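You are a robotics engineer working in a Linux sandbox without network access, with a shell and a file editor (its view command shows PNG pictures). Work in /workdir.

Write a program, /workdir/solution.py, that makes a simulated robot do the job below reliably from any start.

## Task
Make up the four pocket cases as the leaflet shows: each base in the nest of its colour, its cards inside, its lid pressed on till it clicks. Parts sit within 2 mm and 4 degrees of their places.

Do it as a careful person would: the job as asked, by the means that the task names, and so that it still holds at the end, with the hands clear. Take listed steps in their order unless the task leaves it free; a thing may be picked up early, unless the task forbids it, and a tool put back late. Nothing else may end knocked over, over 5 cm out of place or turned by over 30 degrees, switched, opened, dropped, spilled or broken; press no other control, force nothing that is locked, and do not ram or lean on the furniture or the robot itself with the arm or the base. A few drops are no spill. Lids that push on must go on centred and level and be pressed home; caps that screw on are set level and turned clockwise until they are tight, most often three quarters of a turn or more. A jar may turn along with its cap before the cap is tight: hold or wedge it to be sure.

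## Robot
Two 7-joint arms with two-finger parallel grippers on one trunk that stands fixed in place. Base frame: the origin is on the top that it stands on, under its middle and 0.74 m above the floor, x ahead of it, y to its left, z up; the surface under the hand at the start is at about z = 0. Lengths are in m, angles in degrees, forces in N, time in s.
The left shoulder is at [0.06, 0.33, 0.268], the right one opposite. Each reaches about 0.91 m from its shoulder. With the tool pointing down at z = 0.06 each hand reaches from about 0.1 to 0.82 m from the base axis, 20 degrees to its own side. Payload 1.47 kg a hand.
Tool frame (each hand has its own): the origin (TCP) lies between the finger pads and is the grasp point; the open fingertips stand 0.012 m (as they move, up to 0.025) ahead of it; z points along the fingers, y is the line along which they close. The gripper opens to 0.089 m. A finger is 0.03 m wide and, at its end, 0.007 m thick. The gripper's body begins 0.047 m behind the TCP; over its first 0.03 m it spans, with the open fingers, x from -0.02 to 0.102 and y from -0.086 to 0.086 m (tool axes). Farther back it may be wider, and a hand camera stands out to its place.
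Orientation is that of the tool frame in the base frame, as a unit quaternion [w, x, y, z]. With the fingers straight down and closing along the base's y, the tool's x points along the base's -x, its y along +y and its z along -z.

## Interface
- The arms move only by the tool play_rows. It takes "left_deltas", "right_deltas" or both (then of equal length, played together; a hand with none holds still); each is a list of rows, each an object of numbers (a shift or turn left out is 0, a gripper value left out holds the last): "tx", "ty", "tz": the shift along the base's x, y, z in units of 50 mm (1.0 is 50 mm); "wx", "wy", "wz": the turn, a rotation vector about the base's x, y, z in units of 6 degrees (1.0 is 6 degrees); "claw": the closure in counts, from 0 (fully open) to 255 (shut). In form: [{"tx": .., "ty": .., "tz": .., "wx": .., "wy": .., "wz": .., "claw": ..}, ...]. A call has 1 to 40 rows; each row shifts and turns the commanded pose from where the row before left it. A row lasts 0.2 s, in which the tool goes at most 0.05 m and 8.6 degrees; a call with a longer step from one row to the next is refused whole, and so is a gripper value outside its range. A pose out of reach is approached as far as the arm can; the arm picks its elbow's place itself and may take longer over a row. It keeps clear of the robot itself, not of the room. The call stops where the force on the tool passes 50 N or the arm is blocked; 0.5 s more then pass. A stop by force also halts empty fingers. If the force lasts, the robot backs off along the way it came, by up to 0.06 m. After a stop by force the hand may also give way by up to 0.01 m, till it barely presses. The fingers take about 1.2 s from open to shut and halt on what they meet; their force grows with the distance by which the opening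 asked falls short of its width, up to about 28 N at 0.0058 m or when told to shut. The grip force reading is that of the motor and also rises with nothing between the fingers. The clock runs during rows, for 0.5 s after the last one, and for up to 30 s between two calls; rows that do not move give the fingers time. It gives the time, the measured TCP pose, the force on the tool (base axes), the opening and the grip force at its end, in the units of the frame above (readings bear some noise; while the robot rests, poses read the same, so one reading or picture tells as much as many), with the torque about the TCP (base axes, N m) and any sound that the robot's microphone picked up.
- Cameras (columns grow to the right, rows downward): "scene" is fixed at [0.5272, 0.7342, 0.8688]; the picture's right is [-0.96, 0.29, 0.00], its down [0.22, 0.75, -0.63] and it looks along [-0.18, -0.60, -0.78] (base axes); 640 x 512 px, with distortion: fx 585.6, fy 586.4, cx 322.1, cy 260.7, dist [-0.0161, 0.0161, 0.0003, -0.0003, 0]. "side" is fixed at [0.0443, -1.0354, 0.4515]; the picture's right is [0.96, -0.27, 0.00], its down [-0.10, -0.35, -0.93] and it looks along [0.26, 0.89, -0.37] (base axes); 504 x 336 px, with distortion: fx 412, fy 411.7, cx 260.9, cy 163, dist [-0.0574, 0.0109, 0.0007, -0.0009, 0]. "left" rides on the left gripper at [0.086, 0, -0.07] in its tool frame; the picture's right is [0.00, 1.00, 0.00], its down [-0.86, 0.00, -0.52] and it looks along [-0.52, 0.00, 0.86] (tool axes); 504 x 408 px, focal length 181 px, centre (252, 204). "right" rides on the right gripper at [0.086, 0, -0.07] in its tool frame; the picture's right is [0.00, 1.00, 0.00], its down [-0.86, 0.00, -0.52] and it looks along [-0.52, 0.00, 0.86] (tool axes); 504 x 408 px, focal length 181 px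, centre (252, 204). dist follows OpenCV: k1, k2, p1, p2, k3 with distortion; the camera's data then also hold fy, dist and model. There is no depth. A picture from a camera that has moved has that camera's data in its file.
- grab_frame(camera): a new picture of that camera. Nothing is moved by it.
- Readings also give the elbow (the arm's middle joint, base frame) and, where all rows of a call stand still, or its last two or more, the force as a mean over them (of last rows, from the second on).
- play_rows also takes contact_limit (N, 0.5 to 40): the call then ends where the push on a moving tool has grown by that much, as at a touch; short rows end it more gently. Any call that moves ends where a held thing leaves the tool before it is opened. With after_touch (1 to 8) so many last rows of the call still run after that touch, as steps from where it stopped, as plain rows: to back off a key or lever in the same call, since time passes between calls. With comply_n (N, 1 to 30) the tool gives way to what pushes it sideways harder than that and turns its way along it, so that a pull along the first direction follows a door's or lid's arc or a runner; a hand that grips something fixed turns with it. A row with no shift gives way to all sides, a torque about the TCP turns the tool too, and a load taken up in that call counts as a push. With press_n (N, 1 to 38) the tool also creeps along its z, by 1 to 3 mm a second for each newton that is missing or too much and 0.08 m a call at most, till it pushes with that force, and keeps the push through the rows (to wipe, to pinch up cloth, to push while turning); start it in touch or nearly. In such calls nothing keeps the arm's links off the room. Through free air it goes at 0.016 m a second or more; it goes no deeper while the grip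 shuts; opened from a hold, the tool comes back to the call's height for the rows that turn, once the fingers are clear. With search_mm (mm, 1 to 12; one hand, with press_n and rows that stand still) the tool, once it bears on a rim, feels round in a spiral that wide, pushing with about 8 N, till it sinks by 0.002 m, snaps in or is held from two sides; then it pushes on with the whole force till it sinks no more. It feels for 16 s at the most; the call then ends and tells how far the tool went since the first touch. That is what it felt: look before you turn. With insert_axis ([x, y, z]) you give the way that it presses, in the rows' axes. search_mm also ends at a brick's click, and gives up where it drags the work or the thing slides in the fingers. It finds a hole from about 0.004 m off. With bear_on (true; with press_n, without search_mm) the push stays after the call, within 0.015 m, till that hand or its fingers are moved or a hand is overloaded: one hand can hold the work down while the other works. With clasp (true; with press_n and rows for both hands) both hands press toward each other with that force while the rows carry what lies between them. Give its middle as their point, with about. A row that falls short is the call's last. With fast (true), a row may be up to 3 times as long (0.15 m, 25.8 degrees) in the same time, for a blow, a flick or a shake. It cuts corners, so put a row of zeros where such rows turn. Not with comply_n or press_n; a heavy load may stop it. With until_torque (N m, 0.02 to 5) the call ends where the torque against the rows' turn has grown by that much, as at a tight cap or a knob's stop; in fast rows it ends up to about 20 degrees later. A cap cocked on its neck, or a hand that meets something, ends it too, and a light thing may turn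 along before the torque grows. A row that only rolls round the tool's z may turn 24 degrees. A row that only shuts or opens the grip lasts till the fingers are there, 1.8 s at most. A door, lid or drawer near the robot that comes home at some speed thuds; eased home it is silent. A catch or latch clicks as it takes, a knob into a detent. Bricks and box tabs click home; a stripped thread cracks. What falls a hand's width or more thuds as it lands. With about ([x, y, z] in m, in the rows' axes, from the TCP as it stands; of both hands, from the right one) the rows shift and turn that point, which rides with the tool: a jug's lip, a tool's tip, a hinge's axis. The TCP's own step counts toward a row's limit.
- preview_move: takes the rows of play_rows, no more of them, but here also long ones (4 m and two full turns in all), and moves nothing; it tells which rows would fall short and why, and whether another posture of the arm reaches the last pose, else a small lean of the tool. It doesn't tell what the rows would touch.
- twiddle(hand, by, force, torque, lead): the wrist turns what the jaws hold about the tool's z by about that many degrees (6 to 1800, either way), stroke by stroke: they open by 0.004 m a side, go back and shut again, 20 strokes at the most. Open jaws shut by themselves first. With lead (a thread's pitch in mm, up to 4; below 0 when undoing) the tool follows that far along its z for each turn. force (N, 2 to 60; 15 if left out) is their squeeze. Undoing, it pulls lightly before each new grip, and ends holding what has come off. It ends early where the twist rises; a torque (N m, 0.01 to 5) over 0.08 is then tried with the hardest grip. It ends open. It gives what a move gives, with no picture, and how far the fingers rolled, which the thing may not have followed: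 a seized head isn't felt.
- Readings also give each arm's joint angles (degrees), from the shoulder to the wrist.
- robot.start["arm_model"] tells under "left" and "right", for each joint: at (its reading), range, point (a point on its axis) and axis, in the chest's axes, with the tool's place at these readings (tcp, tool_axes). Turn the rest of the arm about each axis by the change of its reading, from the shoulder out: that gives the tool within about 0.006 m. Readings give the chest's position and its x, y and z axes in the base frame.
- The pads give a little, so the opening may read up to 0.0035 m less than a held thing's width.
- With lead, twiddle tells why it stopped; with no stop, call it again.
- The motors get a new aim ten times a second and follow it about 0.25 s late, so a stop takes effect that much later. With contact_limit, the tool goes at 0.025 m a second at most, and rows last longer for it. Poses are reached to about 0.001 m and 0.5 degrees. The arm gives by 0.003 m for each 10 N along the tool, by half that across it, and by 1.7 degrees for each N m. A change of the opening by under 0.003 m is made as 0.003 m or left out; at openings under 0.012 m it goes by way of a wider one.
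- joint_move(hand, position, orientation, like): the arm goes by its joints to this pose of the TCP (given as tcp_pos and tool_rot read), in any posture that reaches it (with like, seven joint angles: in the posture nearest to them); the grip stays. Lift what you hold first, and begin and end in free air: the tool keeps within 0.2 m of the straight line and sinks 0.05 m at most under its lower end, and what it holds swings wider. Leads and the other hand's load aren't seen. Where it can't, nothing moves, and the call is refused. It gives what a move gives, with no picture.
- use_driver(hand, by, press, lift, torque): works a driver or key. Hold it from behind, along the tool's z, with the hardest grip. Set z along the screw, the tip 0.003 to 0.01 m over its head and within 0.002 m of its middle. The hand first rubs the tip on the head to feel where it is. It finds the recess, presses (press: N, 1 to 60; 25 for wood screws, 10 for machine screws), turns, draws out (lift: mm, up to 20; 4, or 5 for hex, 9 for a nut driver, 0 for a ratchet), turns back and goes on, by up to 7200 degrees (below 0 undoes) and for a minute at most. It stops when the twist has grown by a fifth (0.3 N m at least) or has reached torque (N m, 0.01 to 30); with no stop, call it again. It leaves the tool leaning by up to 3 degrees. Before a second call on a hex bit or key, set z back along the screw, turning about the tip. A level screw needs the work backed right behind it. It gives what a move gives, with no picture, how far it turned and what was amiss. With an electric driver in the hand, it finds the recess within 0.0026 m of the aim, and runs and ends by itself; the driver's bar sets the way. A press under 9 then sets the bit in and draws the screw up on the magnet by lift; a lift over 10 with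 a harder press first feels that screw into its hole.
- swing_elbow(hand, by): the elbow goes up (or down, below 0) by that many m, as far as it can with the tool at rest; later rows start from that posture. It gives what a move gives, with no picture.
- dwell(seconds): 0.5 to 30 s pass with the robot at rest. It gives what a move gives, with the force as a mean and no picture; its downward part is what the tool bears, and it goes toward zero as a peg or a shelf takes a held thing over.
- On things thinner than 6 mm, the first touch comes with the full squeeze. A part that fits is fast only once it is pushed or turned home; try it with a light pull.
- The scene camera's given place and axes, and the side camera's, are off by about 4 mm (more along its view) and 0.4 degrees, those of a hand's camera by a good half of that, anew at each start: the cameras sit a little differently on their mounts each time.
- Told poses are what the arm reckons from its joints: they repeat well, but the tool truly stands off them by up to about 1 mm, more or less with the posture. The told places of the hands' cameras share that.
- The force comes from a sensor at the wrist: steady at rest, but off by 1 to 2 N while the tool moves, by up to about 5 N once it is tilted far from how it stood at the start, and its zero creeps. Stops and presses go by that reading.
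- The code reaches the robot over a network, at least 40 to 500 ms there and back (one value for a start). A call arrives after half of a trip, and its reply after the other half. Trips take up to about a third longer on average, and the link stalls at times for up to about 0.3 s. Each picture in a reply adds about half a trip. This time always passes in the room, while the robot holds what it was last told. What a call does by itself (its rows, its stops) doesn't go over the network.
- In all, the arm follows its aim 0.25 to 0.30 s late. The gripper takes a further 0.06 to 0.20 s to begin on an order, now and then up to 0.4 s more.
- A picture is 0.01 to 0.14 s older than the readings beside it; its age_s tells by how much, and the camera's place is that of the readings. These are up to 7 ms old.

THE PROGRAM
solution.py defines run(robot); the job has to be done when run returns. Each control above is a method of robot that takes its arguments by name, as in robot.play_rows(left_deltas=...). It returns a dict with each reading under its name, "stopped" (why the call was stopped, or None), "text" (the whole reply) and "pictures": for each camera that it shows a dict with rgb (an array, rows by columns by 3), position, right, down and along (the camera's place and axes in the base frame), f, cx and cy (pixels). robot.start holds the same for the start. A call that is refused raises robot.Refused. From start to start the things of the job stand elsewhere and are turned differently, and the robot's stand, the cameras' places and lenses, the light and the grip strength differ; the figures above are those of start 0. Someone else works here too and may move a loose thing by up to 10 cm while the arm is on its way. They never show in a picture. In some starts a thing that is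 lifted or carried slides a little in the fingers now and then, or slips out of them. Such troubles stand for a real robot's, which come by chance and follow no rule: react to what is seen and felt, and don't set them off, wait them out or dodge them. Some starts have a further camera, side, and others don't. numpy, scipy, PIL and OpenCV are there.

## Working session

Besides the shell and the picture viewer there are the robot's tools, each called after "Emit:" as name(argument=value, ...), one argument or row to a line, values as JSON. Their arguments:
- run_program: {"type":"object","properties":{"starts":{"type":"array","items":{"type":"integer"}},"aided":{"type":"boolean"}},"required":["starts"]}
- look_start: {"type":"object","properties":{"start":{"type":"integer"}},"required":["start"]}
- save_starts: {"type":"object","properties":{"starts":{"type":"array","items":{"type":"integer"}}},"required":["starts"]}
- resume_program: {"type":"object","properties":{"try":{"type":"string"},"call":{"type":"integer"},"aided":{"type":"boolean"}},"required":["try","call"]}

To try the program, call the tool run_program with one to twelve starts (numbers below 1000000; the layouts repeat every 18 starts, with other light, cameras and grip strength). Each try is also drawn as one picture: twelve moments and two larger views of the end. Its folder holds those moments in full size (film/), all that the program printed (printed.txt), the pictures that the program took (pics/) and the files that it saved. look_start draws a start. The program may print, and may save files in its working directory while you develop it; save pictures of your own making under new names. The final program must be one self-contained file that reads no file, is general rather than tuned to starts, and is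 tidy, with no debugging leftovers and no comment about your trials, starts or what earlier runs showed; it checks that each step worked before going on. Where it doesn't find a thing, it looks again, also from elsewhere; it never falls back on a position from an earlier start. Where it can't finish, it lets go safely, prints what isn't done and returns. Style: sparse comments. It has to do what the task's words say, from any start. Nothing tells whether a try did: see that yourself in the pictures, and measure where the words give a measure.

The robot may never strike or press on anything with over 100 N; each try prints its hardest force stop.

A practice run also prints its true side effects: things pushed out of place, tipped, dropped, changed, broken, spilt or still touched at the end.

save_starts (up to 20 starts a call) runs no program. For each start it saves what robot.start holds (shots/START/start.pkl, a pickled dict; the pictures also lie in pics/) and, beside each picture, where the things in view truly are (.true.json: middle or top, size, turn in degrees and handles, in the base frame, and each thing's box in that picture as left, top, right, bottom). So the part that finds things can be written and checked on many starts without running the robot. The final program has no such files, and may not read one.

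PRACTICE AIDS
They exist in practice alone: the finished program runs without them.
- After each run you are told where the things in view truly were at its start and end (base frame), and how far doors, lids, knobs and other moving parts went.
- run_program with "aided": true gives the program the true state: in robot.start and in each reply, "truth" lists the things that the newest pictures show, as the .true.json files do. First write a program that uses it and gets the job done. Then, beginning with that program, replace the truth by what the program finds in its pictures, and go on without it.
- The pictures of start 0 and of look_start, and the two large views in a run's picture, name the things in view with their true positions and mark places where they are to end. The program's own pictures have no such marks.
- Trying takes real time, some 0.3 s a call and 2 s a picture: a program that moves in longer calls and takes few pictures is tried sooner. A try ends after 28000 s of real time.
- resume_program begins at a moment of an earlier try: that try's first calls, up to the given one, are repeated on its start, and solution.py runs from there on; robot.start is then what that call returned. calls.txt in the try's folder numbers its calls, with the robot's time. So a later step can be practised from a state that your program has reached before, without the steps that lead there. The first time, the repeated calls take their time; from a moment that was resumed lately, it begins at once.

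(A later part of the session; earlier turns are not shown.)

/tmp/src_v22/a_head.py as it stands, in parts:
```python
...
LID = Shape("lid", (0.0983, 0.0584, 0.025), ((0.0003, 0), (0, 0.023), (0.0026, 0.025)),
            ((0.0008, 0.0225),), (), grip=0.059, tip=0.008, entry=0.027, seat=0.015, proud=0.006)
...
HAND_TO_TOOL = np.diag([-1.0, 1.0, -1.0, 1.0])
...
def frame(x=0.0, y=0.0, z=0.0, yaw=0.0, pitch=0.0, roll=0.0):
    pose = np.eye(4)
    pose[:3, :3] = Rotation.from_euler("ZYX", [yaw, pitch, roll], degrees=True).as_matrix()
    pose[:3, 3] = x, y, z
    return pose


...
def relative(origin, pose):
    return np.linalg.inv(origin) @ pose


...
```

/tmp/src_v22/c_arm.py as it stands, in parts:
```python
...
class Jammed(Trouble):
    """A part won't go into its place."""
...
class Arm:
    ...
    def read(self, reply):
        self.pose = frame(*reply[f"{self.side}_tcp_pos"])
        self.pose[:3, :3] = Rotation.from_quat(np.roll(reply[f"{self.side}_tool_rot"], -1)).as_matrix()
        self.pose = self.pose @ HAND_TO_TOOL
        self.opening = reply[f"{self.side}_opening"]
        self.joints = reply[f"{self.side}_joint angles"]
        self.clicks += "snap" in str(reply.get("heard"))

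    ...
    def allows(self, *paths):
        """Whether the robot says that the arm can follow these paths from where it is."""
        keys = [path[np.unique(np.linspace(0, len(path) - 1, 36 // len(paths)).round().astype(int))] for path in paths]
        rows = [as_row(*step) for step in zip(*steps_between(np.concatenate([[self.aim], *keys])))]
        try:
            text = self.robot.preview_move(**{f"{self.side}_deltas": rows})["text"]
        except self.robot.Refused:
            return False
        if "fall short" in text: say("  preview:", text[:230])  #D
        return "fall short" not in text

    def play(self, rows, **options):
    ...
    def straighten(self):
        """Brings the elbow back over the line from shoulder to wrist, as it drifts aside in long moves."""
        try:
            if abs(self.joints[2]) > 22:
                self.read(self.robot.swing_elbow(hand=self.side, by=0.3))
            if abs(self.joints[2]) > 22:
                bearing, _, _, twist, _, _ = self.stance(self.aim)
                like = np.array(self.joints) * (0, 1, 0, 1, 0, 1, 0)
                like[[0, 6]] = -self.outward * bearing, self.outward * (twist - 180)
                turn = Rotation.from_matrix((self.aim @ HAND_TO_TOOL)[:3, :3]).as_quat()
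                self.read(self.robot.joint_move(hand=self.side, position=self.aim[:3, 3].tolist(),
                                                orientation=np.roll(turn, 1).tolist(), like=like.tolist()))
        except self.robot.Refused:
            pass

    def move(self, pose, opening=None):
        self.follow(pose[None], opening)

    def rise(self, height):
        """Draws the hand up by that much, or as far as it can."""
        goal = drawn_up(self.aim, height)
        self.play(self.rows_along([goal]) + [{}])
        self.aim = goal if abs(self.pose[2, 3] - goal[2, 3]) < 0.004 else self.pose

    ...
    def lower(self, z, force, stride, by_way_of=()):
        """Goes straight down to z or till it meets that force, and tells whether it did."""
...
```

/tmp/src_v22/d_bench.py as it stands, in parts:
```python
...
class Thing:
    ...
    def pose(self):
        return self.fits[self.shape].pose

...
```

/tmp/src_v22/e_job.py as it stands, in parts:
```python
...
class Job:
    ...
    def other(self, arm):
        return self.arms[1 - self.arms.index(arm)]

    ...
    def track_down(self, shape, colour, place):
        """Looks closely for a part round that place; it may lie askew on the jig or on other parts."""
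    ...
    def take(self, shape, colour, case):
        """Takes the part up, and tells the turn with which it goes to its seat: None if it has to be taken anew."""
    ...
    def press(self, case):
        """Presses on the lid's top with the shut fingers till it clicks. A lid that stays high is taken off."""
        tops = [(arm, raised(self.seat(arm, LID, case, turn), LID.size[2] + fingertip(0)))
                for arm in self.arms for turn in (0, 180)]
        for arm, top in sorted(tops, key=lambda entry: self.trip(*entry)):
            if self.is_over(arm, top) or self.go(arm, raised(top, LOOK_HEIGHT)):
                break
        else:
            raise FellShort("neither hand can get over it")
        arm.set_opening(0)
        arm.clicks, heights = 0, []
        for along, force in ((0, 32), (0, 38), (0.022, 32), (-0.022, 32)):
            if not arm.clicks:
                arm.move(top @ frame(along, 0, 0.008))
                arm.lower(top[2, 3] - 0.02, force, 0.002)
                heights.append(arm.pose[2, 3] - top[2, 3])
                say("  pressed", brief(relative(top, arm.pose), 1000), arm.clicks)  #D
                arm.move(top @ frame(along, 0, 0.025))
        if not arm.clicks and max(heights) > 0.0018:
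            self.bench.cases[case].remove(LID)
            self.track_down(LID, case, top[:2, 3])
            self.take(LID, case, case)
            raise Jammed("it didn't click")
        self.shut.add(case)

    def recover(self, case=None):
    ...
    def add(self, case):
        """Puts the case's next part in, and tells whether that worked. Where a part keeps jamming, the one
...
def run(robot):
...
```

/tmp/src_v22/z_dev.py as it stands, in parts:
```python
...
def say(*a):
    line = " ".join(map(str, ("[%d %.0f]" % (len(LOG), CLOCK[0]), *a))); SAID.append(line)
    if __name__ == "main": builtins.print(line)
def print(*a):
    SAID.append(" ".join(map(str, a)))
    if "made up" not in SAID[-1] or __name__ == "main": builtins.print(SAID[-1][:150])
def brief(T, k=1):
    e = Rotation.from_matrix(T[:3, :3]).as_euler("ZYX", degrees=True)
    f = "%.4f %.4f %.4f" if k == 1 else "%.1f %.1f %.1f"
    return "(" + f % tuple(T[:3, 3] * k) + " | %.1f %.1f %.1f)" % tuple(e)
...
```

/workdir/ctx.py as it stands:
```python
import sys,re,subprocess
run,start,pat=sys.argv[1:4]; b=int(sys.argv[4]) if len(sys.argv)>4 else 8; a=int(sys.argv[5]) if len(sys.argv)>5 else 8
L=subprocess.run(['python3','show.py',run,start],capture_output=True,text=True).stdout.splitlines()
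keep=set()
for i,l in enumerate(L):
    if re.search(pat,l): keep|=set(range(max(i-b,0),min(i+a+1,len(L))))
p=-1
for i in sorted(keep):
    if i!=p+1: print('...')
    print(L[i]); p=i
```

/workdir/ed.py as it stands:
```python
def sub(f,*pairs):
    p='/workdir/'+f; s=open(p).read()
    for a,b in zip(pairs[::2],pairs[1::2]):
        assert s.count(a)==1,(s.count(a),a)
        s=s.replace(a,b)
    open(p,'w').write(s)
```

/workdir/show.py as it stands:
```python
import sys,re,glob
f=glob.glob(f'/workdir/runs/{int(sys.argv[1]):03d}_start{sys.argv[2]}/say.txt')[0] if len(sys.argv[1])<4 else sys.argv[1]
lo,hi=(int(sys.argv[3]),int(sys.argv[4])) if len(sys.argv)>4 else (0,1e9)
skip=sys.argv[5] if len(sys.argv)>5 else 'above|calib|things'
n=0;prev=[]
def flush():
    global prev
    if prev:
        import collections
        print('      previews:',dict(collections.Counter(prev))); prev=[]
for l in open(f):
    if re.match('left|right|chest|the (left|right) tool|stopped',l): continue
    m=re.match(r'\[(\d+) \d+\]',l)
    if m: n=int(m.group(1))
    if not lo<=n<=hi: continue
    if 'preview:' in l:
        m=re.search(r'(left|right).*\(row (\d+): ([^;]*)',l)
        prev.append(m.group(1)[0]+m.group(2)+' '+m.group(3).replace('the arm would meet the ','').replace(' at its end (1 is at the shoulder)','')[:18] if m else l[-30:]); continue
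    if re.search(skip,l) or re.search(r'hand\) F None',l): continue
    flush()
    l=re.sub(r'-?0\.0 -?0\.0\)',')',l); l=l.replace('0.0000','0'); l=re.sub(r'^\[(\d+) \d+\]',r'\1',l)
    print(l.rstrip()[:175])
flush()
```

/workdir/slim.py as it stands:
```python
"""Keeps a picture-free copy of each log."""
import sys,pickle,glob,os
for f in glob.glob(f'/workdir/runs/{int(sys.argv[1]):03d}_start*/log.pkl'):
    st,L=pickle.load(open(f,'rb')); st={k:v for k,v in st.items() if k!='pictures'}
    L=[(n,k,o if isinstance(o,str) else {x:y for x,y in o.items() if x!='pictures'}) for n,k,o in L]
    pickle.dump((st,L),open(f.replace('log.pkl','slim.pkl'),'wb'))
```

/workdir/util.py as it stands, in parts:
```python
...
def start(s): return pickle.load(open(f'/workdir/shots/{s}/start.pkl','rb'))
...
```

```bash
cd /workdir && python3 - <<'E'
from ed import sub
sub('src/c_arm.py','''        """Brings the elbow back over the line from shoulder to wrist, as it drifts aside in long moves."""
        try:
''','''        """Brings the elbow back over the line from shoulder to wrist, as it drifts aside in long moves."""
        aim = self.aim
        try:
''','''                turn = Rotation.from_matrix((self.aim @ HAND_TO_TOOL)[:3, :3]).as_quat()
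''','''                if np.abs(like - self.joints).max() > 90 and aim[2, 3] < 0.14:  # the hand swings wide on the way
                    self.rise(0.16 - aim[2, 3])
                    say("  rose for the joint move", self.pose[2, 3], self.joints)  #D
                turn = Rotation.from_matrix((self.aim @ HAND_TO_TOOL)[:3, :3]).as_quat()
''','''        except self.robot.Refused:
            pass
''','''        except self.robot.Refused:
            pass
        if self.aim is not aim:
            self.move(aim)
''')
sub('src/e_job.py','''        arm.clicks, heights = 0, []
        for along, force in ((0, 32), (0, 38), (0.022, 32), (-0.022, 32)):
            if not arm.clicks:
                arm.move(top @ frame(along, 0, 0.008))
                arm.lower(top[2, 3] - 0.02, force, 0.002)
                heights.append(arm.pose[2, 3] - top[2, 3])
                say("  pressed", brief(relative(top, arm.pose), 1000), arm.clicks)  #D
                arm.move(top @ frame(along, 0, 0.025))
        if not arm.clicks and max(heights) > 0.0018:
            self.bench.cases[case].remove(LID)
            self.track_down(LID, case, top[:2, 3])
            self.take(LID, case, case)
            raise Jammed("it didn't click")
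        self.shut.add(case)
''','''        heights = []
        for along, force in ((0, 32), (0, 38), (0.022, 32), (-0.022, 32)):
            arm.move(top @ frame(along, 0, 0.008))
            arm.lower(top[2, 3] - 0.02, force, 0.002)
            heights.append(arm.pose[2, 3] - top[2, 3])
            say("  pressed", brief(relative(top, arm.pose), 1000), arm.clicks)  #D
            arm.move(top @ frame(along, 0, 0.025))
            clicked = heights[-1] < 0.004 and (arm.clicks or self.other(arm).clicks)
            if clicked:
                break
        arm.clicks = self.other(arm).clicks = 0
        if not clicked and max(heights) > 0.0018:
            self.bench.cases[case].remove(LID)
            self.track_down(LID, case, top[:2, 3])
            self.take(LID, case, case)
            raise Jammed("it didn't click")
        self.shut.add(case)
''')
E
python3 - <<'E'
import re,glob,numpy as np
H=[]
for f in glob.glob('/workdir/runs/02[0-2]*/say.txt')+glob.glob('/workdir/runs/019*/say.txt'):
    for m in re.finditer(r'pressed \((\S+) (\S+) (\S+) \|.*\) (\d+)',open(f).read()): H.append((float(m.group(3)),int(m.group(4)),f.split('/')[-2]))
c=np.array([h[0] for h in H if h[1]]); print(len(c),np.percentile(c,[0,5,50,95,100])); print([h for h in H if not h[1]])
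E
python3 build.py; python3 -c "import dev"; OMP_NUM_THREADS=1 timeout -s INT 500 python3 mock.py 3 14
```

```text
125 [-1.2  -0.9  -0.2   0.44  1.7 ]
[(1.5, 0, '022_start89'), (1.6, 0, '022_start89'), (1.5, 0, '022_start89'), (1.4, 0, '022_start89'), (0.9, 0, '019_start10'), (1.0, 0, '019_start10'), (0.8, 0, '019_start10'), (0.8, 0, '019_start10')]
layout 3 bad [] hits 0 calls 254 est 401s robot 303s cpu 22s looks 1 relocs 2
layout 14 bad [] hits 0 calls 269 est 423s robot 319s cpu 24s looks 1 relocs 3
```

```bash
cd /workdir && cp -r src /tmp/src_v23 && cat > sm.py <<'E'
"""sm.py RUN: one line a start."""
import sys,glob,re,subprocess
n=int(sys.argv[1]); subprocess.run(['python3','slim.py',str(n)],stdout=subprocess.DEVNULL)
for d in sorted(glob.glob(f'runs/{n:03d}_start*'),key=lambda d:int(d.split('start')[1])):
    t=open(d+'/say.txt').read(); c=lambda r:len(re.findall(r,t))
    print(d.split('start')[1],'snap',c(' snap '),'press',c('pressed'),'down',c(r' down \['),'set',c('set down'),*[f'{k}:{c(k)}' for k in ('blocked','rose for','dragged','landed','rode up','passed 50','thud','stray','felt','print','lookout') if c(k)],'made',c('is made up'))
E
```

```text
(no output)
```

Emit:
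run_program(
  starts=[90,91,92,93,94,95,97,98,101,103,105,107],
)

```text
start 90: the program ran to its end; ended at 541 s after 294 calls; force stops 0; side effects: none; picture: runs/023_start90/film.png
truly, at the start (base frame, m): red pocket case base middle [0.146, -0.161, 0.009], turned -124.0 degrees; white card pack middle [0.271, 0.457, 0.011], turned 65.0 degrees; blue pocket case base middle [0.086, 0.192, 0.009], turned 13.0 degrees; yellow card pack middle [0.464, -0.26, 0.011], turned -66.0 degrees; green pocket case base middle [0.159, 0.057, 0.009], turned 57.0 degrees; pink card pack middle [0.231, -0.361, 0.011], turned 118.0 degrees; black pocket case base middle [0.318, -0.255, 0.009], turned -104.0 degrees; teal card pack middle [0.346, 0.183, 0.011], turned -12.0 degrees; red pocket case lid middle [0.282, -0.489, 0.013], turned -172.0 degrees; blue pocket case lid middle [0.487, 0.178, 0.013], turned -105.0 degrees; green pocket case lid middle [0.347, 0.341, 0.013], turned -69.0 degrees; black pocket case lid middle [0.513, -0.466, 0.013], turned 13.0 degrees; leaflet middle [0.658, -0.081, 0.133], turned -90.0 degrees
truly, at the end (base frame, m): red pocket case base middle [0.417, 0.002, 0.018], turned -90.0 degrees; white card pack middle [0.418, 0.002, 0.025], turned -90.0 degrees; blue pocket case base middle [0.417, -0.102, 0.018], turned -90.0 degrees; yellow card pack middle [0.417, -0.102, 0.025], turned -90.0 degrees; green pocket case base middle [0.293, 0.002, 0.018], turned 90.0 degrees; pink card pack middle [0.294, 0.002, 0.025], turned -90.0 degrees; black pocket case base middle [0.293, -0.102, 0.018], turned -90.0 degrees; teal card pack middle [0.294, -0.101, 0.025], turned -90.0 degrees; red pocket case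 lid middle [0.417, 0.002, 0.027], turned -90.0 degrees; blue pocket case lid middle [0.417, -0.102, 0.027], turned -90.0 degrees; green pocket case lid middle [0.293, 0.002, 0.027], turned -90.0 degrees; black pocket case lid middle [0.293, -0.102, 0.027], turned 90.0 degrees
black base: it has shifted in the fingers

start 91: the program ran to its end; ended at 438 s after 296 calls; force stops 0; side effects: none; picture: runs/023_start91/film.png
truly, at the start (base frame, m): red pocket case base middle [0.27, -0.186, 0.009], turned -88.0 degrees; white card pack middle [0.576, 0.298, 0.011], turned -142.0 degrees; blue pocket case base middle [0.144, 0.209, 0.009], turned -138.0 degrees; yellow card pack middle [0.398, -0.279, 0.011], turned -71.0 degrees; green pocket case base middle [0.437, 0.221, 0.009], turned -171.0 degrees; pink card pack middle [0.131, -0.194, 0.011], turned -146.0 degrees; black pocket case base middle [0.401, -0.13, 0.009], turned -101.0 degrees; teal card pack middle [0.312, 0.256, 0.011], turned -168.0 degrees; red pocket case lid middle [0.202, -0.418, 0.013], turned 136.0 degrees; blue pocket case lid middle [0.403, 0.417, 0.013], turned -161.0 degrees; green pocket case lid middle [0.132, 0.458, 0.013], turned 36.0 degrees; black pocket case lid middle [0.405, -0.444, 0.013], turned -43.0 degrees; leaflet middle [0.633, -0.04, 0.133], turned -86.0 degrees
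truly, at the end (base frame, m): red pocket case base middle [0.417, 0.103, 0.018], turned -90.0 degrees; white card pack middle [0.418, 0.102, 0.025], turned -90.0 degrees; blue pocket case base middle [0.417, -0.002, 0.018], turned -90.0 degrees; yellow card pack middle [0.418, -0.002, 0.025], turned -90.0 degrees; green pocket case base middle [0.293, 0.102, 0.018], turned 90.0 degrees; pink card pack middle [0.293, 0.102, 0.025], turned -90.0 degrees; black pocket case base middle [0.293, -0.002, 0.018], turned -90.0 degrees; teal card pack middle [0.294, -0.002, 0.025], turned -90.0 degrees; red pocket case lid middle [0.417, 0.103, 0.027], turned -90.0 degrees; blue pocket case lid middle [0.417, -0.002, 0.027], turned 90.0 degrees; green pocket case lid middle [0.293, 0.102, 0.027], turned -90.0 degrees; black pocket case lid middle [0.293, -0.002, 0.027], turned 90.0 degrees
blue lid: neither hand can take it as it lies

start 92: the program ran to its end; ended at 664 s after 414 calls; force stops 0; side effects: none; picture: runs/023_start92/film.png
truly, at the start (base frame, m): red pocket case base middle [0.114, -0.072, 0.009], turned -3.0 degrees; white card pack middle [0.372, 0.347, 0.011], turned -94.0 degrees; blue pocket case base middle [0.215, 0.229, 0.009], turned 88.0 degrees; yellow card pack middle [0.311, -0.297, 0.011], turned -111.0 degrees; green pocket case base middle [0.42, 0.225, 0.009], turned -122.0 degrees; pink card pack middle [0.215, -0.184, 0.011], turned 99.0 degrees; black pocket case base middle [0.407, -0.174, 0.009], turned -36.0 degrees; teal card pack middle [0.268, 0.352, 0.011], turned -159.0 degrees; red pocket case lid middle [0.22, -0.427, 0.013], turned -26.0 degrees; blue pocket case lid middle [0.346,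 0.495, 0.013], turned 136.0 degrees; green pocket case lid middle [0.109, 0.448, 0.013], turned 122.0 degrees; black pocket case lid middle [0.374, -0.469, 0.013], turned 103.0 degrees; leaflet middle [0.609, 0.06, 0.133], turned -90.0 degrees
truly, at the end (base frame, m): red pocket case base middle [0.367, 0.102, 0.018], turned -90.0 degrees; white card pack middle [0.367, 0.103, 0.025], turned -90.0 degrees; blue pocket case base middle [0.367, -0.002, 0.018], turned 90.0 degrees; yellow card pack middle [0.367, -0.002, 0.025], turned -90.0 degrees; green pocket case base middle [0.243, 0.102, 0.018], turned -90.0 degrees; pink card pack middle [0.243, 0.102, 0.025], turned -90.0 degrees; black pocket case base middle [0.243, -0.001, 0.018], turned 90.0 degrees; teal card pack middle [0.243, -0.001, 0.025], turned -90.0 degrees; red pocket case lid middle [0.367, 0.102, 0.027], turned 90.0 degrees; blue pocket case lid middle [0.367, -0.002, 0.027], turned 90.0 degrees; green pocket case lid middle [0.243, 0.102, 0.027], turned 90.0 degrees; black pocket case lid middle [0.243, -0.001, 0.027], turned -90.0 degrees
teal card pack: it slipped out of the fingers
white card pack: it slipped out of the fingers
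yellow card pack: it has shifted in the fingers
red lid: it has shifted in the fingers
black lid: it slipped out of the fingers

start 93: the program ran to its end; ended at 487 s after 318 calls; force stops 0; side effects: none; picture: runs/023_start93/film.png
truly, at the start (base frame, m): red pocket case base middle [0.326, -0.177, 0.009], turned -88.0 degrees; white card pack middle [0.334, 0.583, 0.011], turned 10.0 degrees; blue pocket case base middle [0.274, 0.344, 0.009], turned 23.0 degrees; yellow card pack middle [0.067, -0.204, 0.011], turned 97.0 degrees; green pocket case base middle [0.429, 0.343, 0.009], turned -108.0 degrees; pink card pack middle [0.277, -0.282, 0.011], turned 165.0 degrees; black pocket case base middle [0.432, -0.055, 0.009], turned -80.0 degrees; teal card pack middle [0.176, 0.412, 0.011], turned 10.0 degrees; red pocket case lid middle [0.148, 0.058, 0.013], turned 22.0 degrees; blue pocket case lid middle [0.461, 0.637, 0.013], turned -107.0 degrees; green pocket case lid middle [0.194, 0.656, 0.013], turned 15.0 degrees; black pocket case lid middle [0.458, -0.196, 0.013], turned 118.0 degrees; leaflet middle [0.64, 0.071, 0.133], turned -92.0 degrees
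truly, at the end (base frame, m): red pocket case base middle [0.417, 0.202, 0.018], turned -90.0 degrees; white card pack middle [0.417, 0.202, 0.025], turned -90.0 degrees; blue pocket case base middle [0.417, 0.098, 0.018], turned -90.0 degrees; green pocket case base middle [0.293, 0.202, 0.018], turned -90.0 degrees; pink card pack middle [0.294, 0.202, 0.025], turned -90.0 degrees; black pocket case base middle [0.293, 0.099, 0.018], turned -90.0 degrees; teal card pack middle [0.294, 0.099, 0.025], turned -90.0 degrees; red pocket case lid middle [0.417, 0.202, 0.027], turned 90.0 degrees; blue pocket case lid middle [0.417, 0.098, 0.027], turned -90.0 degrees; green pocket case lid middle [0.293, 0.202, 0.027], turned -90.0 degrees; black pocket case lid middle [0.293, 0.099, 0.027], turned 90.0 degrees
teal card pack: it slipped out of the fingers

start 94: the program ran to its end; ended at 465 s after 247 calls; force stops 0; side effects: none; picture: runs/023_start94/film.png
truly, at the start (base frame, m): red pocket case base middle [0.286, -0.354, 0.009], turned 102.0 degrees; white card pack middle [0.318, 0.182, 0.011], turned 50.0 degrees; blue pocket case base middle [0.148, -0.002, 0.009], turned -128.0 degrees; yellow card pack middle [0.425, -0.515, 0.011], turned -92.0 degrees; green pocket case base middle [0.43, 0.057, 0.009], turned 156.0 degrees; pink card pack middle [0.252, -0.46, 0.011], turned -85.0 degrees; black pocket case base middle [0.443, -0.343, 0.009], turned -177.0 degrees; teal card pack middle [0.357, 0.304, 0.011], turned -25.0 degrees; red pocket case lid middle [0.333, -0.624, 0.013], turned -164.0 degrees; blue pocket case lid middle [0.59, 0.26, 0.013], turned -125.0 degrees; green pocket case lid middle [0.143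, 0.145, 0.013], turned 32.0 degrees; black pocket case lid middle [0.455, -0.673, 0.013], turned 7.0 degrees; leaflet middle [0.618, -0.14, 0.133], turned -95.0 degrees
truly, at the end (base frame, m): red pocket case base middle [0.417, -0.098, 0.018], turned 90.0 degrees; white card pack middle [0.417, -0.099, 0.025], turned -90.0 degrees; blue pocket case base middle [0.417, -0.202, 0.018], turned -90.0 degrees; yellow card pack middle [0.417, -0.203, 0.025], turned -90.0 degrees; green pocket case base middle [0.293, -0.098, 0.018], turned 90.0 degrees; pink card pack middle [0.293, -0.098, 0.025], turned -90.0 degrees; black pocket case base middle [0.293, -0.202, 0.018], turned -90.0 degrees; teal card pack middle [0.293, -0.201, 0.025], turned -90.0 degrees; red pocket case lid middle [0.417, -0.098, 0.027], turned -90.0 degrees; blue pocket case lid middle [0.417, -0.202, 0.027], turned -90.0 degrees; green pocket case lid middle [0.293, -0.098, 0.027], turned 90.0 degrees; black pocket case lid middle [0.293, -0.202, 0.027], turned 90.0 degrees

start 95: the program ran to its end; ended at 414 s after 261 calls; force stops 0; side effects: none; picture: runs/023_start95/film.png
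truly, at the start (base frame, m): red pocket case base middle [0.34, -0.379, 0.009], turned -176.0 degrees; white card pack middle [0.311, 0.09, 0.011], turned -12.0 degrees; blue pocket case base middle [0.17, -0.073, 0.009], turned -5.0 degrees; yellow card pack middle [0.263, -0.634, 0.011], turned 31.0 degrees; green pocket case base middle [0.414, 0.058, 0.009], turned 156.0 degrees; pink card pack middle [0.425, -0.659, 0.011], turned 47.0 degrees; black pocket case base middle [0.466, -0.313, 0.009], turned 50.0 degrees; teal card pack middle [0.162, 0.088, 0.011], turned 14.0 degrees; red pocket case lid middle [0.122, -0.45, 0.013], turned 131.0 degrees; blue pocket case lid middle [0.458, 0.227, 0.013], turned 42.0 degrees; green pocket case lid middle [0.241, 0.27, 0.013], turned -6.0 degrees; black pocket case lid middle [0.427, -0.469, 0.013], turned 2.0 degrees; leaflet middle [0.645, -0.149, 0.133], turned -92.0 degrees
truly, at the end (base frame, m): red pocket case base middle [0.417, -0.098, 0.018], turned -90.0 degrees; white card pack middle [0.417, -0.097, 0.025], turned -90.0 degrees; blue pocket case base middle [0.417, -0.201, 0.018], turned -90.0 degrees; yellow card pack middle [0.417, -0.201, 0.025], turned -90.0 degrees; green pocket case base middle [0.294, -0.098, 0.018], turned 90.0 degrees; pink card pack middle [0.293, -0.098, 0.025], turned -90.0 degrees; black pocket case base middle [0.293, -0.202, 0.018], turned 90.0 degrees; teal card pack middle [0.294, -0.201, 0.025], turned -90.0 degrees; red pocket case lid middle [0.417, -0.098, 0.027], turned -90.0 degrees; blue pocket case lid middle [0.417, -0.201, 0.027], turned -90.0 degrees; green pocket case lid middle [0.294, -0.098, 0.027], turned -90.0 degrees; black pocket case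 lid middle [0.293, -0.202, 0.027], turned 90.0 degrees

start 97: the program ran to its end; ended at 456 s after 295 calls; force stops 0; side effects: none; picture: runs/023_start97/film.png
truly, at the start (base frame, m): red pocket case base middle [0.136, -0.009, 0.009], turned -155.0 degrees; white card pack middle [0.484, 0.509, 0.011], turned -71.0 degrees; blue pocket case base middle [0.26, 0.392, 0.009], turned 150.0 degrees; yellow card pack middle [0.358, -0.048, 0.011], turned -135.0 degrees; green pocket case base middle [0.403, 0.415, 0.009], turned -97.0 degrees; pink card pack middle [0.253, -0.101, 0.011], turned -23.0 degrees; black pocket case base middle [0.371, -0.173, 0.009], turned 4.0 degrees; teal card pack middle [0.118, 0.441, 0.011], turned -100.0 degrees; red pocket case lid middle [0.06, -0.14, 0.013], turned 124.0 degrees; blue pocket case lid middle [0.266, 0.519, 0.013], turned -108.0 degrees; green pocket case lid middle [0.16, 0.66, 0.013], turned -90.0 degrees; black pocket case lid middle [0.097, 0.12, 0.013], turned 161.0 degrees; leaflet middle [0.589, 0.215, 0.133], turned -94.0 degrees
truly, at the end (base frame, m): red pocket case base middle [0.367, 0.252, 0.018], turned -90.0 degrees; white card pack middle [0.368, 0.252, 0.025], turned -90.0 degrees; blue pocket case base middle [0.367, 0.148, 0.018], turned 90.0 degrees; yellow card pack middle [0.368, 0.147, 0.025], turned -90.0 degrees; green pocket case base middle [0.243, 0.252, 0.018], turned -90.0 degrees; pink card pack middle [0.243, 0.253, 0.025], turned -90.0 degrees; black pocket case base middle [0.243, 0.148, 0.018], turned 90.0 degrees; red pocket case lid middle [0.367, 0.252, 0.027], turned -90.0 degrees; blue pocket case lid middle [0.367, 0.148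, 0.027], turned -90.0 degrees; green pocket case lid middle [0.243, 0.252, 0.027], turned 90.0 degrees; black pocket case lid middle [0.243, 0.148, 0.027], turned 90.0 degrees

start 98: the program ran to its end; ended at 735 s after 387 calls; force stops 0; side effects: none; picture: runs/023_start98/film.png
truly, at the start (base frame, m): red pocket case base middle [0.12, -0.096, 0.009], turned 96.0 degrees; white card pack middle [0.433, 0.445, 0.011], turned 169.0 degrees; blue pocket case base middle [0.215, 0.34, 0.009], turned 41.0 degrees; yellow card pack middle [0.356, -0.223, 0.011], turned 35.0 degrees; green pocket case base middle [0.362, 0.295, 0.009], turned -87.0 degrees; pink card pack middle [0.163, -0.198, 0.011], turned -98.0 degrees; black pocket case base middle [0.286, -0.088, 0.009], turned 18.0 degrees; teal card pack middle [0.019, 0.459, 0.011], turned -1.0 degrees; red pocket case lid middle [0.227, -0.338, 0.013], turned -133.0 degrees; blue pocket case lid middle [0.409, 0.554, 0.013], turned -91.0 degrees; green pocket case lid middle [0.21, 0.529, 0.013], turned 9.0 degrees; black pocket case lid middle [0.385, -0.392, 0.013], turned -37.0 degrees; leaflet middle [0.588, 0.078, 0.133], turned -95.0 degrees
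truly, at the end (base frame, m): red pocket case base middle [0.367, 0.153, 0.018], turned 90.0 degrees; white card pack middle [0.368, 0.153, 0.025], turned -90.0 degrees; blue pocket case base middle [0.367, 0.048, 0.018], turned -90.0 degrees; yellow card pack middle [0.367, 0.048, 0.025], turned -90.0 degrees; green pocket case base middle [0.243, 0.152, 0.018], turned -90.0 degrees; pink card pack middle [0.244, 0.151, 0.025], turned -90.0 degrees; black pocket case base middle [0.243, 0.049, 0.018], turned 90.0 degrees; teal card pack middle [0.243, 0.049, 0.025], turned -90.0 degrees; red pocket case lid middle [0.367, 0.153, 0.027], turned -90.0 degrees; blue pocket case lid middle [0.367, 0.048, 0.027], turned -90.0 degrees; green pocket case lid middle [0.243, 0.152, 0.027], turned -90.0 degrees; black pocket case lid middle [0.243, 0.049, 0.027], turned 90.0 degrees
black base: it slipped out of the fingers
teal card pack: it slipped out of the fingers

start 101: the program ran to its end; ended at 699 s after 491 calls; force stops 0; side effects: none; picture: runs/023_start101/film.png
truly, at the start (base frame, m): red pocket case base middle [0.112, -0.009, 0.009], turned -176.0 degrees; white card pack middle [0.45, 0.399, 0.011], turned 75.0 degrees; blue pocket case base middle [0.187, 0.248, 0.009], turned 171.0 degrees; yellow card pack middle [0.319, -0.259, 0.011], turned -103.0 degrees; green pocket case base middle [0.36, 0.229, 0.009], turned 75.0 degrees; pink card pack middle [0.036, -0.204, 0.011], turned 57.0 degrees; black pocket case base middle [0.309, -0.156, 0.009], turned -180.0 degrees; teal card pack middle [0.188, 0.372, 0.011], turned -114.0 degrees; red pocket case lid middle [0.205, -0.367, 0.013], turned 24.0 degrees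; blue pocket case lid middle [0.421, 0.537, 0.013], turned -22.0 degrees; green pocket case lid middle [0.234, 0.511, 0.013], turned -173.0 degrees; black pocket case lid middle [0.341, -0.424, 0.013], turned -6.0 degrees; leaflet middle [0.59, 0.071, 0.133], turned -86.0 degrees
truly, at the end (base frame, m): red pocket case base middle [0.367, 0.102, 0.018], turned -90.0 degrees; white card pack middle [0.367, 0.102, 0.025], turned -90.0 degrees; blue pocket case base middle [0.367, -0.002, 0.018], turned 90.0 degrees; yellow card pack middle [0.368, -0.003, 0.025], turned -90.0 degrees; green pocket case base middle [0.243, 0.102, 0.018], turned 90.0 degrees; pink card pack middle [0.244, 0.101, 0.025], turned -90.0 degrees; black pocket case base middle [0.243, -0.002, 0.018], turned -90.0 degrees; red pocket case lid middle [0.367, 0.102, 0.027], turned 90.0 degrees; blue pocket case lid middle [0.367, -0.002, 0.027], turned -90.0 degrees; green pocket case lid middle [0.243, 0.102, 0.027], turned 90.0 degrees; black pocket case lid middle [0.243, -0.002, 0.027], turned 90.0 degrees
red base: the fingers didn't shut on it
red base: neither hand can take it as it lies
white card pack: it slipped out of the fingers
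red lid: neither hand can take it as it lies
red lid: it slipped out of the fingers
green lid: it has shifted in the fingers
blue lid: it has shifted in the fingers

start 103: the program ran to its end; ended at 487 s after 343 calls; force stops 0; side effects: none; picture: runs/023_start103/film.png
truly, at the start (base frame, m): red pocket case base middle [0.472, -0.391, 0.009], turned 121.0 degrees; white card pack middle [0.289, 0.125, 0.011], turned 112.0 degrees; blue pocket case base middle [0.191, -0.186, 0.009], turned 124.0 degrees; yellow card pack middle [0.769, -0.263, 0.011], turned 138.0 degrees; green pocket case base middle [0.327, 0.003, 0.009], turned 149.0 degrees; pink card pack middle [0.371, -0.501, 0.011], turned -134.0 degrees; black pocket case base middle [0.61, -0.333, 0.009], turned 61.0 degrees; teal card pack middle [0.18, 0.023, 0.011], turned -24.0 degrees; red pocket case lid middle [0.516, -0.55, 0.013], turned 163.0 degrees; blue pocket case lid middle [0.163, 0.194, 0.013], turned -1.0 degrees; green pocket case lid middle [0.0, 0.125, 0.013], turned 131.0 degrees; black pocket case lid middle [0.724, -0.466, 0.013], turned 40.0 degrees; leaflet middle [0.616, 0.0, 0.133], turned -41.0 degrees
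truly, at the end (base frame, m): red pocket case base middle [0.435, -0.128, 0.018], turned 135.0 degrees; white card pack middle [0.435, -0.127, 0.025], turned -45.0 degrees; blue pocket case base middle [0.509, -0.202, 0.018], turned 135.0 degrees; yellow card pack middle [0.508, -0.201, 0.025], turned -45.0 degrees; green pocket case base middle [0.348, -0.216, 0.018], turned 135.0 degrees; pink card pack middle [0.348, -0.216, 0.025], turned -45.0 degrees; black pocket case base middle [0.421, -0.289, 0.018], turned 135.0 degrees; teal card pack middle [0.422, -0.289, 0.025], turned -45.0 degrees; red pocket case lid middle [0.435, -0.128, 0.027], turned 135.0 degrees; blue pocket case lid middle [0.509, -0.202, 0.027], turned -45.0 degrees; green pocket case lid middle [0.348, -0.216, 0.027], turned 135.0 degrees; black pocket case lid middle [0.421, -0.289, 0.027], turned 135.0 degrees; leaflet middle [0.616, 0.0, 0.133], turned -41.0 degrees
blue base: the arm didn't get down to it
yellow card pack: it slipped out of the fingers
red lid: it has shifted in the fingers

start 105: the program ran to its end; ended at 654 s after 423 calls; force stops 0; side effects: none; picture: runs/023_start105/film.png
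truly, at the start (base frame, m): red pocket case base middle [0.096, -0.217, 0.009], turned -78.0 degrees; white card pack middle [0.406, 0.257, 0.011], turned -82.0 degrees; blue pocket case base middle [0.169, 0.087, 0.009], turned -90.0 degrees; yellow card pack middle [0.457, -0.26, 0.011], turned 2.0 degrees; green pocket case base middle [0.411, 0.144, 0.009], turned 29.0 degrees; pink card pack middle [0.252, -0.384, 0.011], turned -178.0 degrees; black pocket case base middle [0.232, -0.245, 0.009], turned -169.0 degrees; teal card pack middle [0.193, 0.24, 0.011], turned -78.0 degrees; red pocket case lid middle [0.174, -0.548, 0.013], turned 104.0 degrees; blue pocket case lid middle [0.443, 0.407, 0.013], turned 26.0 degrees; green pocket case lid middle [0.187, 0.383, 0.013], turned 31.0 degrees; black pocket case lid middle [0.53, -0.462, 0.013], turned 173.0 degrees; leaflet middle [0.646, -0.092, 0.133], turned -87.0 degrees
truly, at the end (base frame, m): red pocket case base middle [0.417, 0.003, 0.018], turned -90.0 degrees; white card pack middle [0.417, 0.003, 0.025], turned -90.0 degrees; blue pocket case base middle [0.417, -0.102, 0.018], turned -90.0 degrees; yellow card pack middle [0.417, -0.102, 0.025], turned -90.0 degrees; green pocket case base middle [0.293, 0.002, 0.018], turned 90.0 degrees; black pocket case base middle [0.294, -0.101, 0.018], turned -90.0 degrees; teal card pack middle [0.294, -0.101, 0.025], turned -90.0 degrees; red pocket case lid middle [0.417, 0.003, 0.027], turned -90.0 degrees; blue pocket case lid middle [0.417, -0.102, 0.027], turned -90.0 degrees; green pocket case lid middle [0.293, 0.002, 0.027], turned -90.0 degrees; black pocket case lid middle [0.294, -0.101, 0.027], turned -90.0 degrees
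red lid: it slipped out of the fingers
green lid: it has shifted in the fingers
blue lid: it slipped out of the fingers
blue lid: it has shifted in the fingers

start 107: the program ran to its end; ended at 541 s after 349 calls; force stops 0; side effects: none; picture: runs/023_start107/film.png
truly, at the start (base frame, m): red pocket case base middle [0.224, -0.436, 0.009], turned 179.0 degrees; white card pack middle [0.268, 0.25, 0.011], turned -103.0 degrees; blue pocket case base middle [0.099, -0.181, 0.009], turned 133.0 degrees; yellow card pack middle [0.308, -0.577, 0.011], turned 37.0 degrees; green pocket case base middle [0.385, -0.049, 0.009], turned -136.0 degrees; pink card pack middle [0.103, -0.469, 0.011], turned -134.0 degrees; black pocket case base middle [0.41, -0.475, 0.009], turned -92.0 degrees; teal card pack middle [0.126, 0.031, 0.011], turned 145.0 degrees; red pocket case lid middle [0.239, -0.73, 0.013], turned -16.0 degrees; blue pocket case lid middle [0.422, 0.243, 0.013], turned 19.0 degrees; green pocket case lid middle [0.252, 0.147, 0.013], turned -89.0 degrees; black pocket case lid middle [0.485, -0.582, 0.013], turned 114.0 degrees; leaflet middle [0.627, -0.139, 0.133], turned -97.0 degrees
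truly, at the end (base frame, m): red pocket case base middle [0.417, -0.198, 0.018], turned -90.0 degrees; white card pack middle [0.418, -0.198, 0.025], turned -90.0 degrees; blue pocket case base middle [0.417, -0.302, 0.018], turned 90.0 degrees; yellow card pack middle [0.418, -0.301, 0.025], turned -90.0 degrees; green pocket case base middle [0.293, -0.198, 0.018], turned -90.0 degrees; pink card pack middle [0.293, -0.198, 0.025], turned -90.0 degrees; black pocket case base middle [0.293, -0.302, 0.018], turned -90.0 degrees; teal card pack middle [0.294, -0.302, 0.025], turned -90.0 degrees; red pocket case lid middle [0.417, -0.198, 0.027], turned 90.0 degrees; blue pocket case lid middle [0.417, -0.302, 0.027], turned -90.0 degrees; green pocket case lid middle [0.293, -0.198, 0.027], turned -90.0 degrees; black pocket case lid middle [0.293, -0.302, 0.027], turned 90.0 degrees; green card pocket middle [0.248, 1.078, 0.025], turned -10.0 degrees
red lid: it has shifted in the fingers
green lid: it slipped out of the fingers
```

```bash
cd /workdir && python3 sm.py 23
```

```text
90 snap 4 press 4 down 18 set 2 felt:1 lookout:1 made 0
91 snap 4 press 4 down 18 set 2 stray:1 felt:1 lookout:1 made 0
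92 snap 4 press 4 down 12 set 4 stray:3 felt:2 print:3 lookout:2 made 0
93 snap 4 press 4 down 14 set 1 stray:1 print:1 lookout:3 made 0
94 snap 4 press 4 down 12 set 0 made 0
95 snap 4 press 4 down 12 set 1 lookout:1 made 0
97 snap 4 press 4 down 18 set 2 lookout:1 made 0
98 snap 4 press 4 down 12 set 5 rose for:1 stray:2 felt:1 print:1 lookout:3 made 0
101 snap 4 press 4 down 12 set 6 dragged:1 rode up:2 stray:5 felt:5 print:1 lookout:2 made 0
103 snap 4 press 4 down 18 set 3 rose for:1 stray:2 felt:2 print:1 lookout:1 made 0
105 snap 4 press 4 down 16 set 5 stray:2 felt:4 lookout:2 made 0
107 snap 4 press 4 down 12 set 4 stray:1 felt:2 made 0
```

```bash
cd /workdir && python3 ctx.py 23 91 "neither hand" 6 10 | cut -c1-160; python3 ctx.py 23 101 "neither hand|didn't shut" 8 12 | grep -v "stopped in" | cut -c1-160 | head -70
```

```text
...
249   in hand 0.0597 (0.4 -0.1 0.4 | -0.1 -0.2 0.0) sup 0.79 sc 0.65
251   hover jig (-0.1 -0.0 0.1 | 0.0 ) part (-0.0 -0.0 -0.0 | -0.0 0.1 -0.0) [0.79 0.89]
253   down [0. 0.] (0.4 0.2 0.9 | 0.1 )
259     left stopped in row 12 (left hand) F snap [0.2942 0.101  0.0641] [-1.1, 1.0, 3.8]
259   pressed (1.3 -0.7 -0.2 | 0.2 0.1 0.0) 1
260 == lid blue
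blue lid: neither hand can take it as it lies
260 == lid blue
269   stray (0.4027 0.4165 0.0007 | -70.9 0.4 -0.6) score 0.95 sup 0.80
269   side (0.4217 0.4240 -0.0130 | -70.8 0.4 52.0) score 0.69 sup 0.59
270 plan left (0.4033 0.4163 0.0001 | 108.9 ) grip (0.0 0.0 29.0 | 0.0 ) 0.074 turn 0 ev 10.8 w 3.3 [14.11  0.35 94.74]
275   felt 0.0253
282   in hand 0.0592 (-0.0 -0.1 -0.0 | -0.0 -0.1 0.1) sup 0.79 sc 0.69
284   hover jig (-0.2 -0.1 0.1 | -0.0 ) part (-0.0 -0.0 0.0 | -0.0 0.1 0.0) [0.81 0.89]
286   down [0. 0.] (0.5 -0.3 0.8 | -0.0 )
292     left stopped in row 13 (left hand) F snap [ 0.4178 -0.0026  0.0642] [-0.7, 1.2, 2.8]
292   pressed (0.6 -0.5 -0.1 | -0.0 0.0 -0.1) 1
...
45   hover jig (-0.4 -0.2 -0.1 | -0.1 0.1 0.0) part (0.0 0.0 -0.0 | 0.0 -0.1 0.0) [0.79 0.7 ]
47   down [0. 0.] (-0.3 -0.3 -0.4 | 0.3 -0.1 0.0)
50 == base red
51 plan right (0.1112 -0.0110 -0 | 93.7 ) grip (-27.3 -1.9 32.4 | 20.0 -15.0 -0.0) 0.089 turn None ev -5.6 w 2.5 [70.94  0.25 42.77]
54 plan right (0.1118 -0.0098 -0 | 93.2 ) grip (-27.3 -1.9 32.4 | 20.0 -15.0 -0.0) 0.089 turn None ev -11.7 w 4.1 [71.06  0.25 42.09]
59   rode up 0.0598 (1.5 -0.7 2.0 | -0.0 -0.1 -0.4)
61   rode up 0.0553 (3.5 -2.1 5.2 | 0.2 -0.3 -0.9)
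red base: the fingers didn't shut on it
65 == base red
75   stray (0.1452 0.0048 -0.0011 | -92.7 0.4 -1.8) score 0.97 sup 0.64
75   side (0.1721 -0.0027 -0.0076 | 48.3 -41.1 -19.4) score 0.62 sup 0.50
87   dragged (0.1459 0.0049 0.0286 | 176.8 ) (0.1153 0.0788 0.0286 | 176.8 ) (0.1155 0.0762 0.0294 | 177.0 0.1 0.3)
red base: neither hand can take it as it lies
88 == base red
98   stray (0.1143 0.0765 -0.0019 | -92.7 0.0 2.0) score 0.90 sup 0.68
98   side (0.1227 0.0681 -0.0300 | -83.5 -13.6 24.6) score 0.71 sup 0.40
99 plan left (0.1146 0.0759 -0.0001 | 87.5 ) grip (0.0 0.0 29.3 | 0.0 ) 0.075 turn 180 ev -4.8 w 2.5 [-77.87   0.26 165.37]
104   felt 0.0085
111   in hand 0.0549 (0.3 0.0 -0.4 | 0.0 -0.1 0.2) sup 0.86 sc 0.73
113   hover jig (-0.3 -0.0 -0.0 | -0.0 -0.1 -0.1) part (-0.0 -0.0 0.0 | 0.0 ) [0.86 0.79]
115   down [0. 0.] (-0.4 -0.6 -0.6 | 0.0 -0.1 0.2)
118 == base blue
122 plan right (0.1841 0.2268 -0.0001 | -99.3 ) grip (11.0 0.0 29.3 | 0.0 ) 0.075 turn 180 ev -6.7 w 1.5 [ 77.37   0.56 183.28]
      previews: {'r7 other arm': 3}
130 plan right (0.1892 0.2473 -0.0001 | -98.9 ) grip (10.9 0.0 33.8 | 0.0 3) 0.075 turn None ev -10.3 w 3.5 [ 76.29   0.46 184.84]
...
275   down [0. 0.] (0.4 -0.6 0.2 | -0.2 )
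278 == card pack blue
282 plan right (0.3186 -0.2589 0.0001 | -13.3 ) grip (0.0 0.0 37.1 | 180.0 ) 0.066 turn 0 ev 0.0 w 2.2 [ 15.38   0.27 151.32]
289   in hand 0.0500 (-0.2 -0.1 0.2 | 0.0 -0.0 -0.1) sup 0.96 sc 0.68
291   hover jig (-0.6 0.0 -0.3 | -0.0 0.1 -0.0) part (0.0 -0.0 0.0 | 0.0 ) [0.96 0.98]
293   down [0. 0.] (-0.9 0.2 -0.1 | -0.0 -0.1 0.1)
298 == lid red
      previews: {"r9 robot's body": 2}
red lid: neither hand can take it as it lies
300 == lid red
309   stray (0.2043 -0.3678 0.0007 | 114.6 -0.5 0.7) score 0.92 sup 0.84
309   side (0.2076 -0.3701 -0.0297 | 113.5 4.7 15.2) score 0.64 sup 0.53
310 plan right (0.2044 -0.3677 0.0003 | -65.3 ) grip (16.4 -0.0 28.2 | 180.0 -15.0 0.0) 0.074 turn None ev 5.4 w 4.5 [-31.87   0.21 146.61]
314 plan right (0.2045 -0.3678 0.0002 | -65.4 ) grip (16.4 -0.0 28.2 | 180.0 -15.0 0.0) 0.074 turn None ev 11.3 w 4.6 [-31.9    0.21 146.54]
320 == lid red
324   set down (0.2999 -0.2998 0.0001 | -60.3 )
328 plan right (0.2999 -0.2994 0.0003 | -60.4 ) grip (0.0 0.0 29.0 | 180.0 ) 0.074 turn 0 ev 7.1 w 4.5 [  7.27   0.24 112.3 ]
333   felt 0.0249
340   in hand 0.0592 (0.6 -0.1 0.0 | 0.0 0.1 0.0) sup 0.81 sc 0.68
red lid: it slipped out of the fingers
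```

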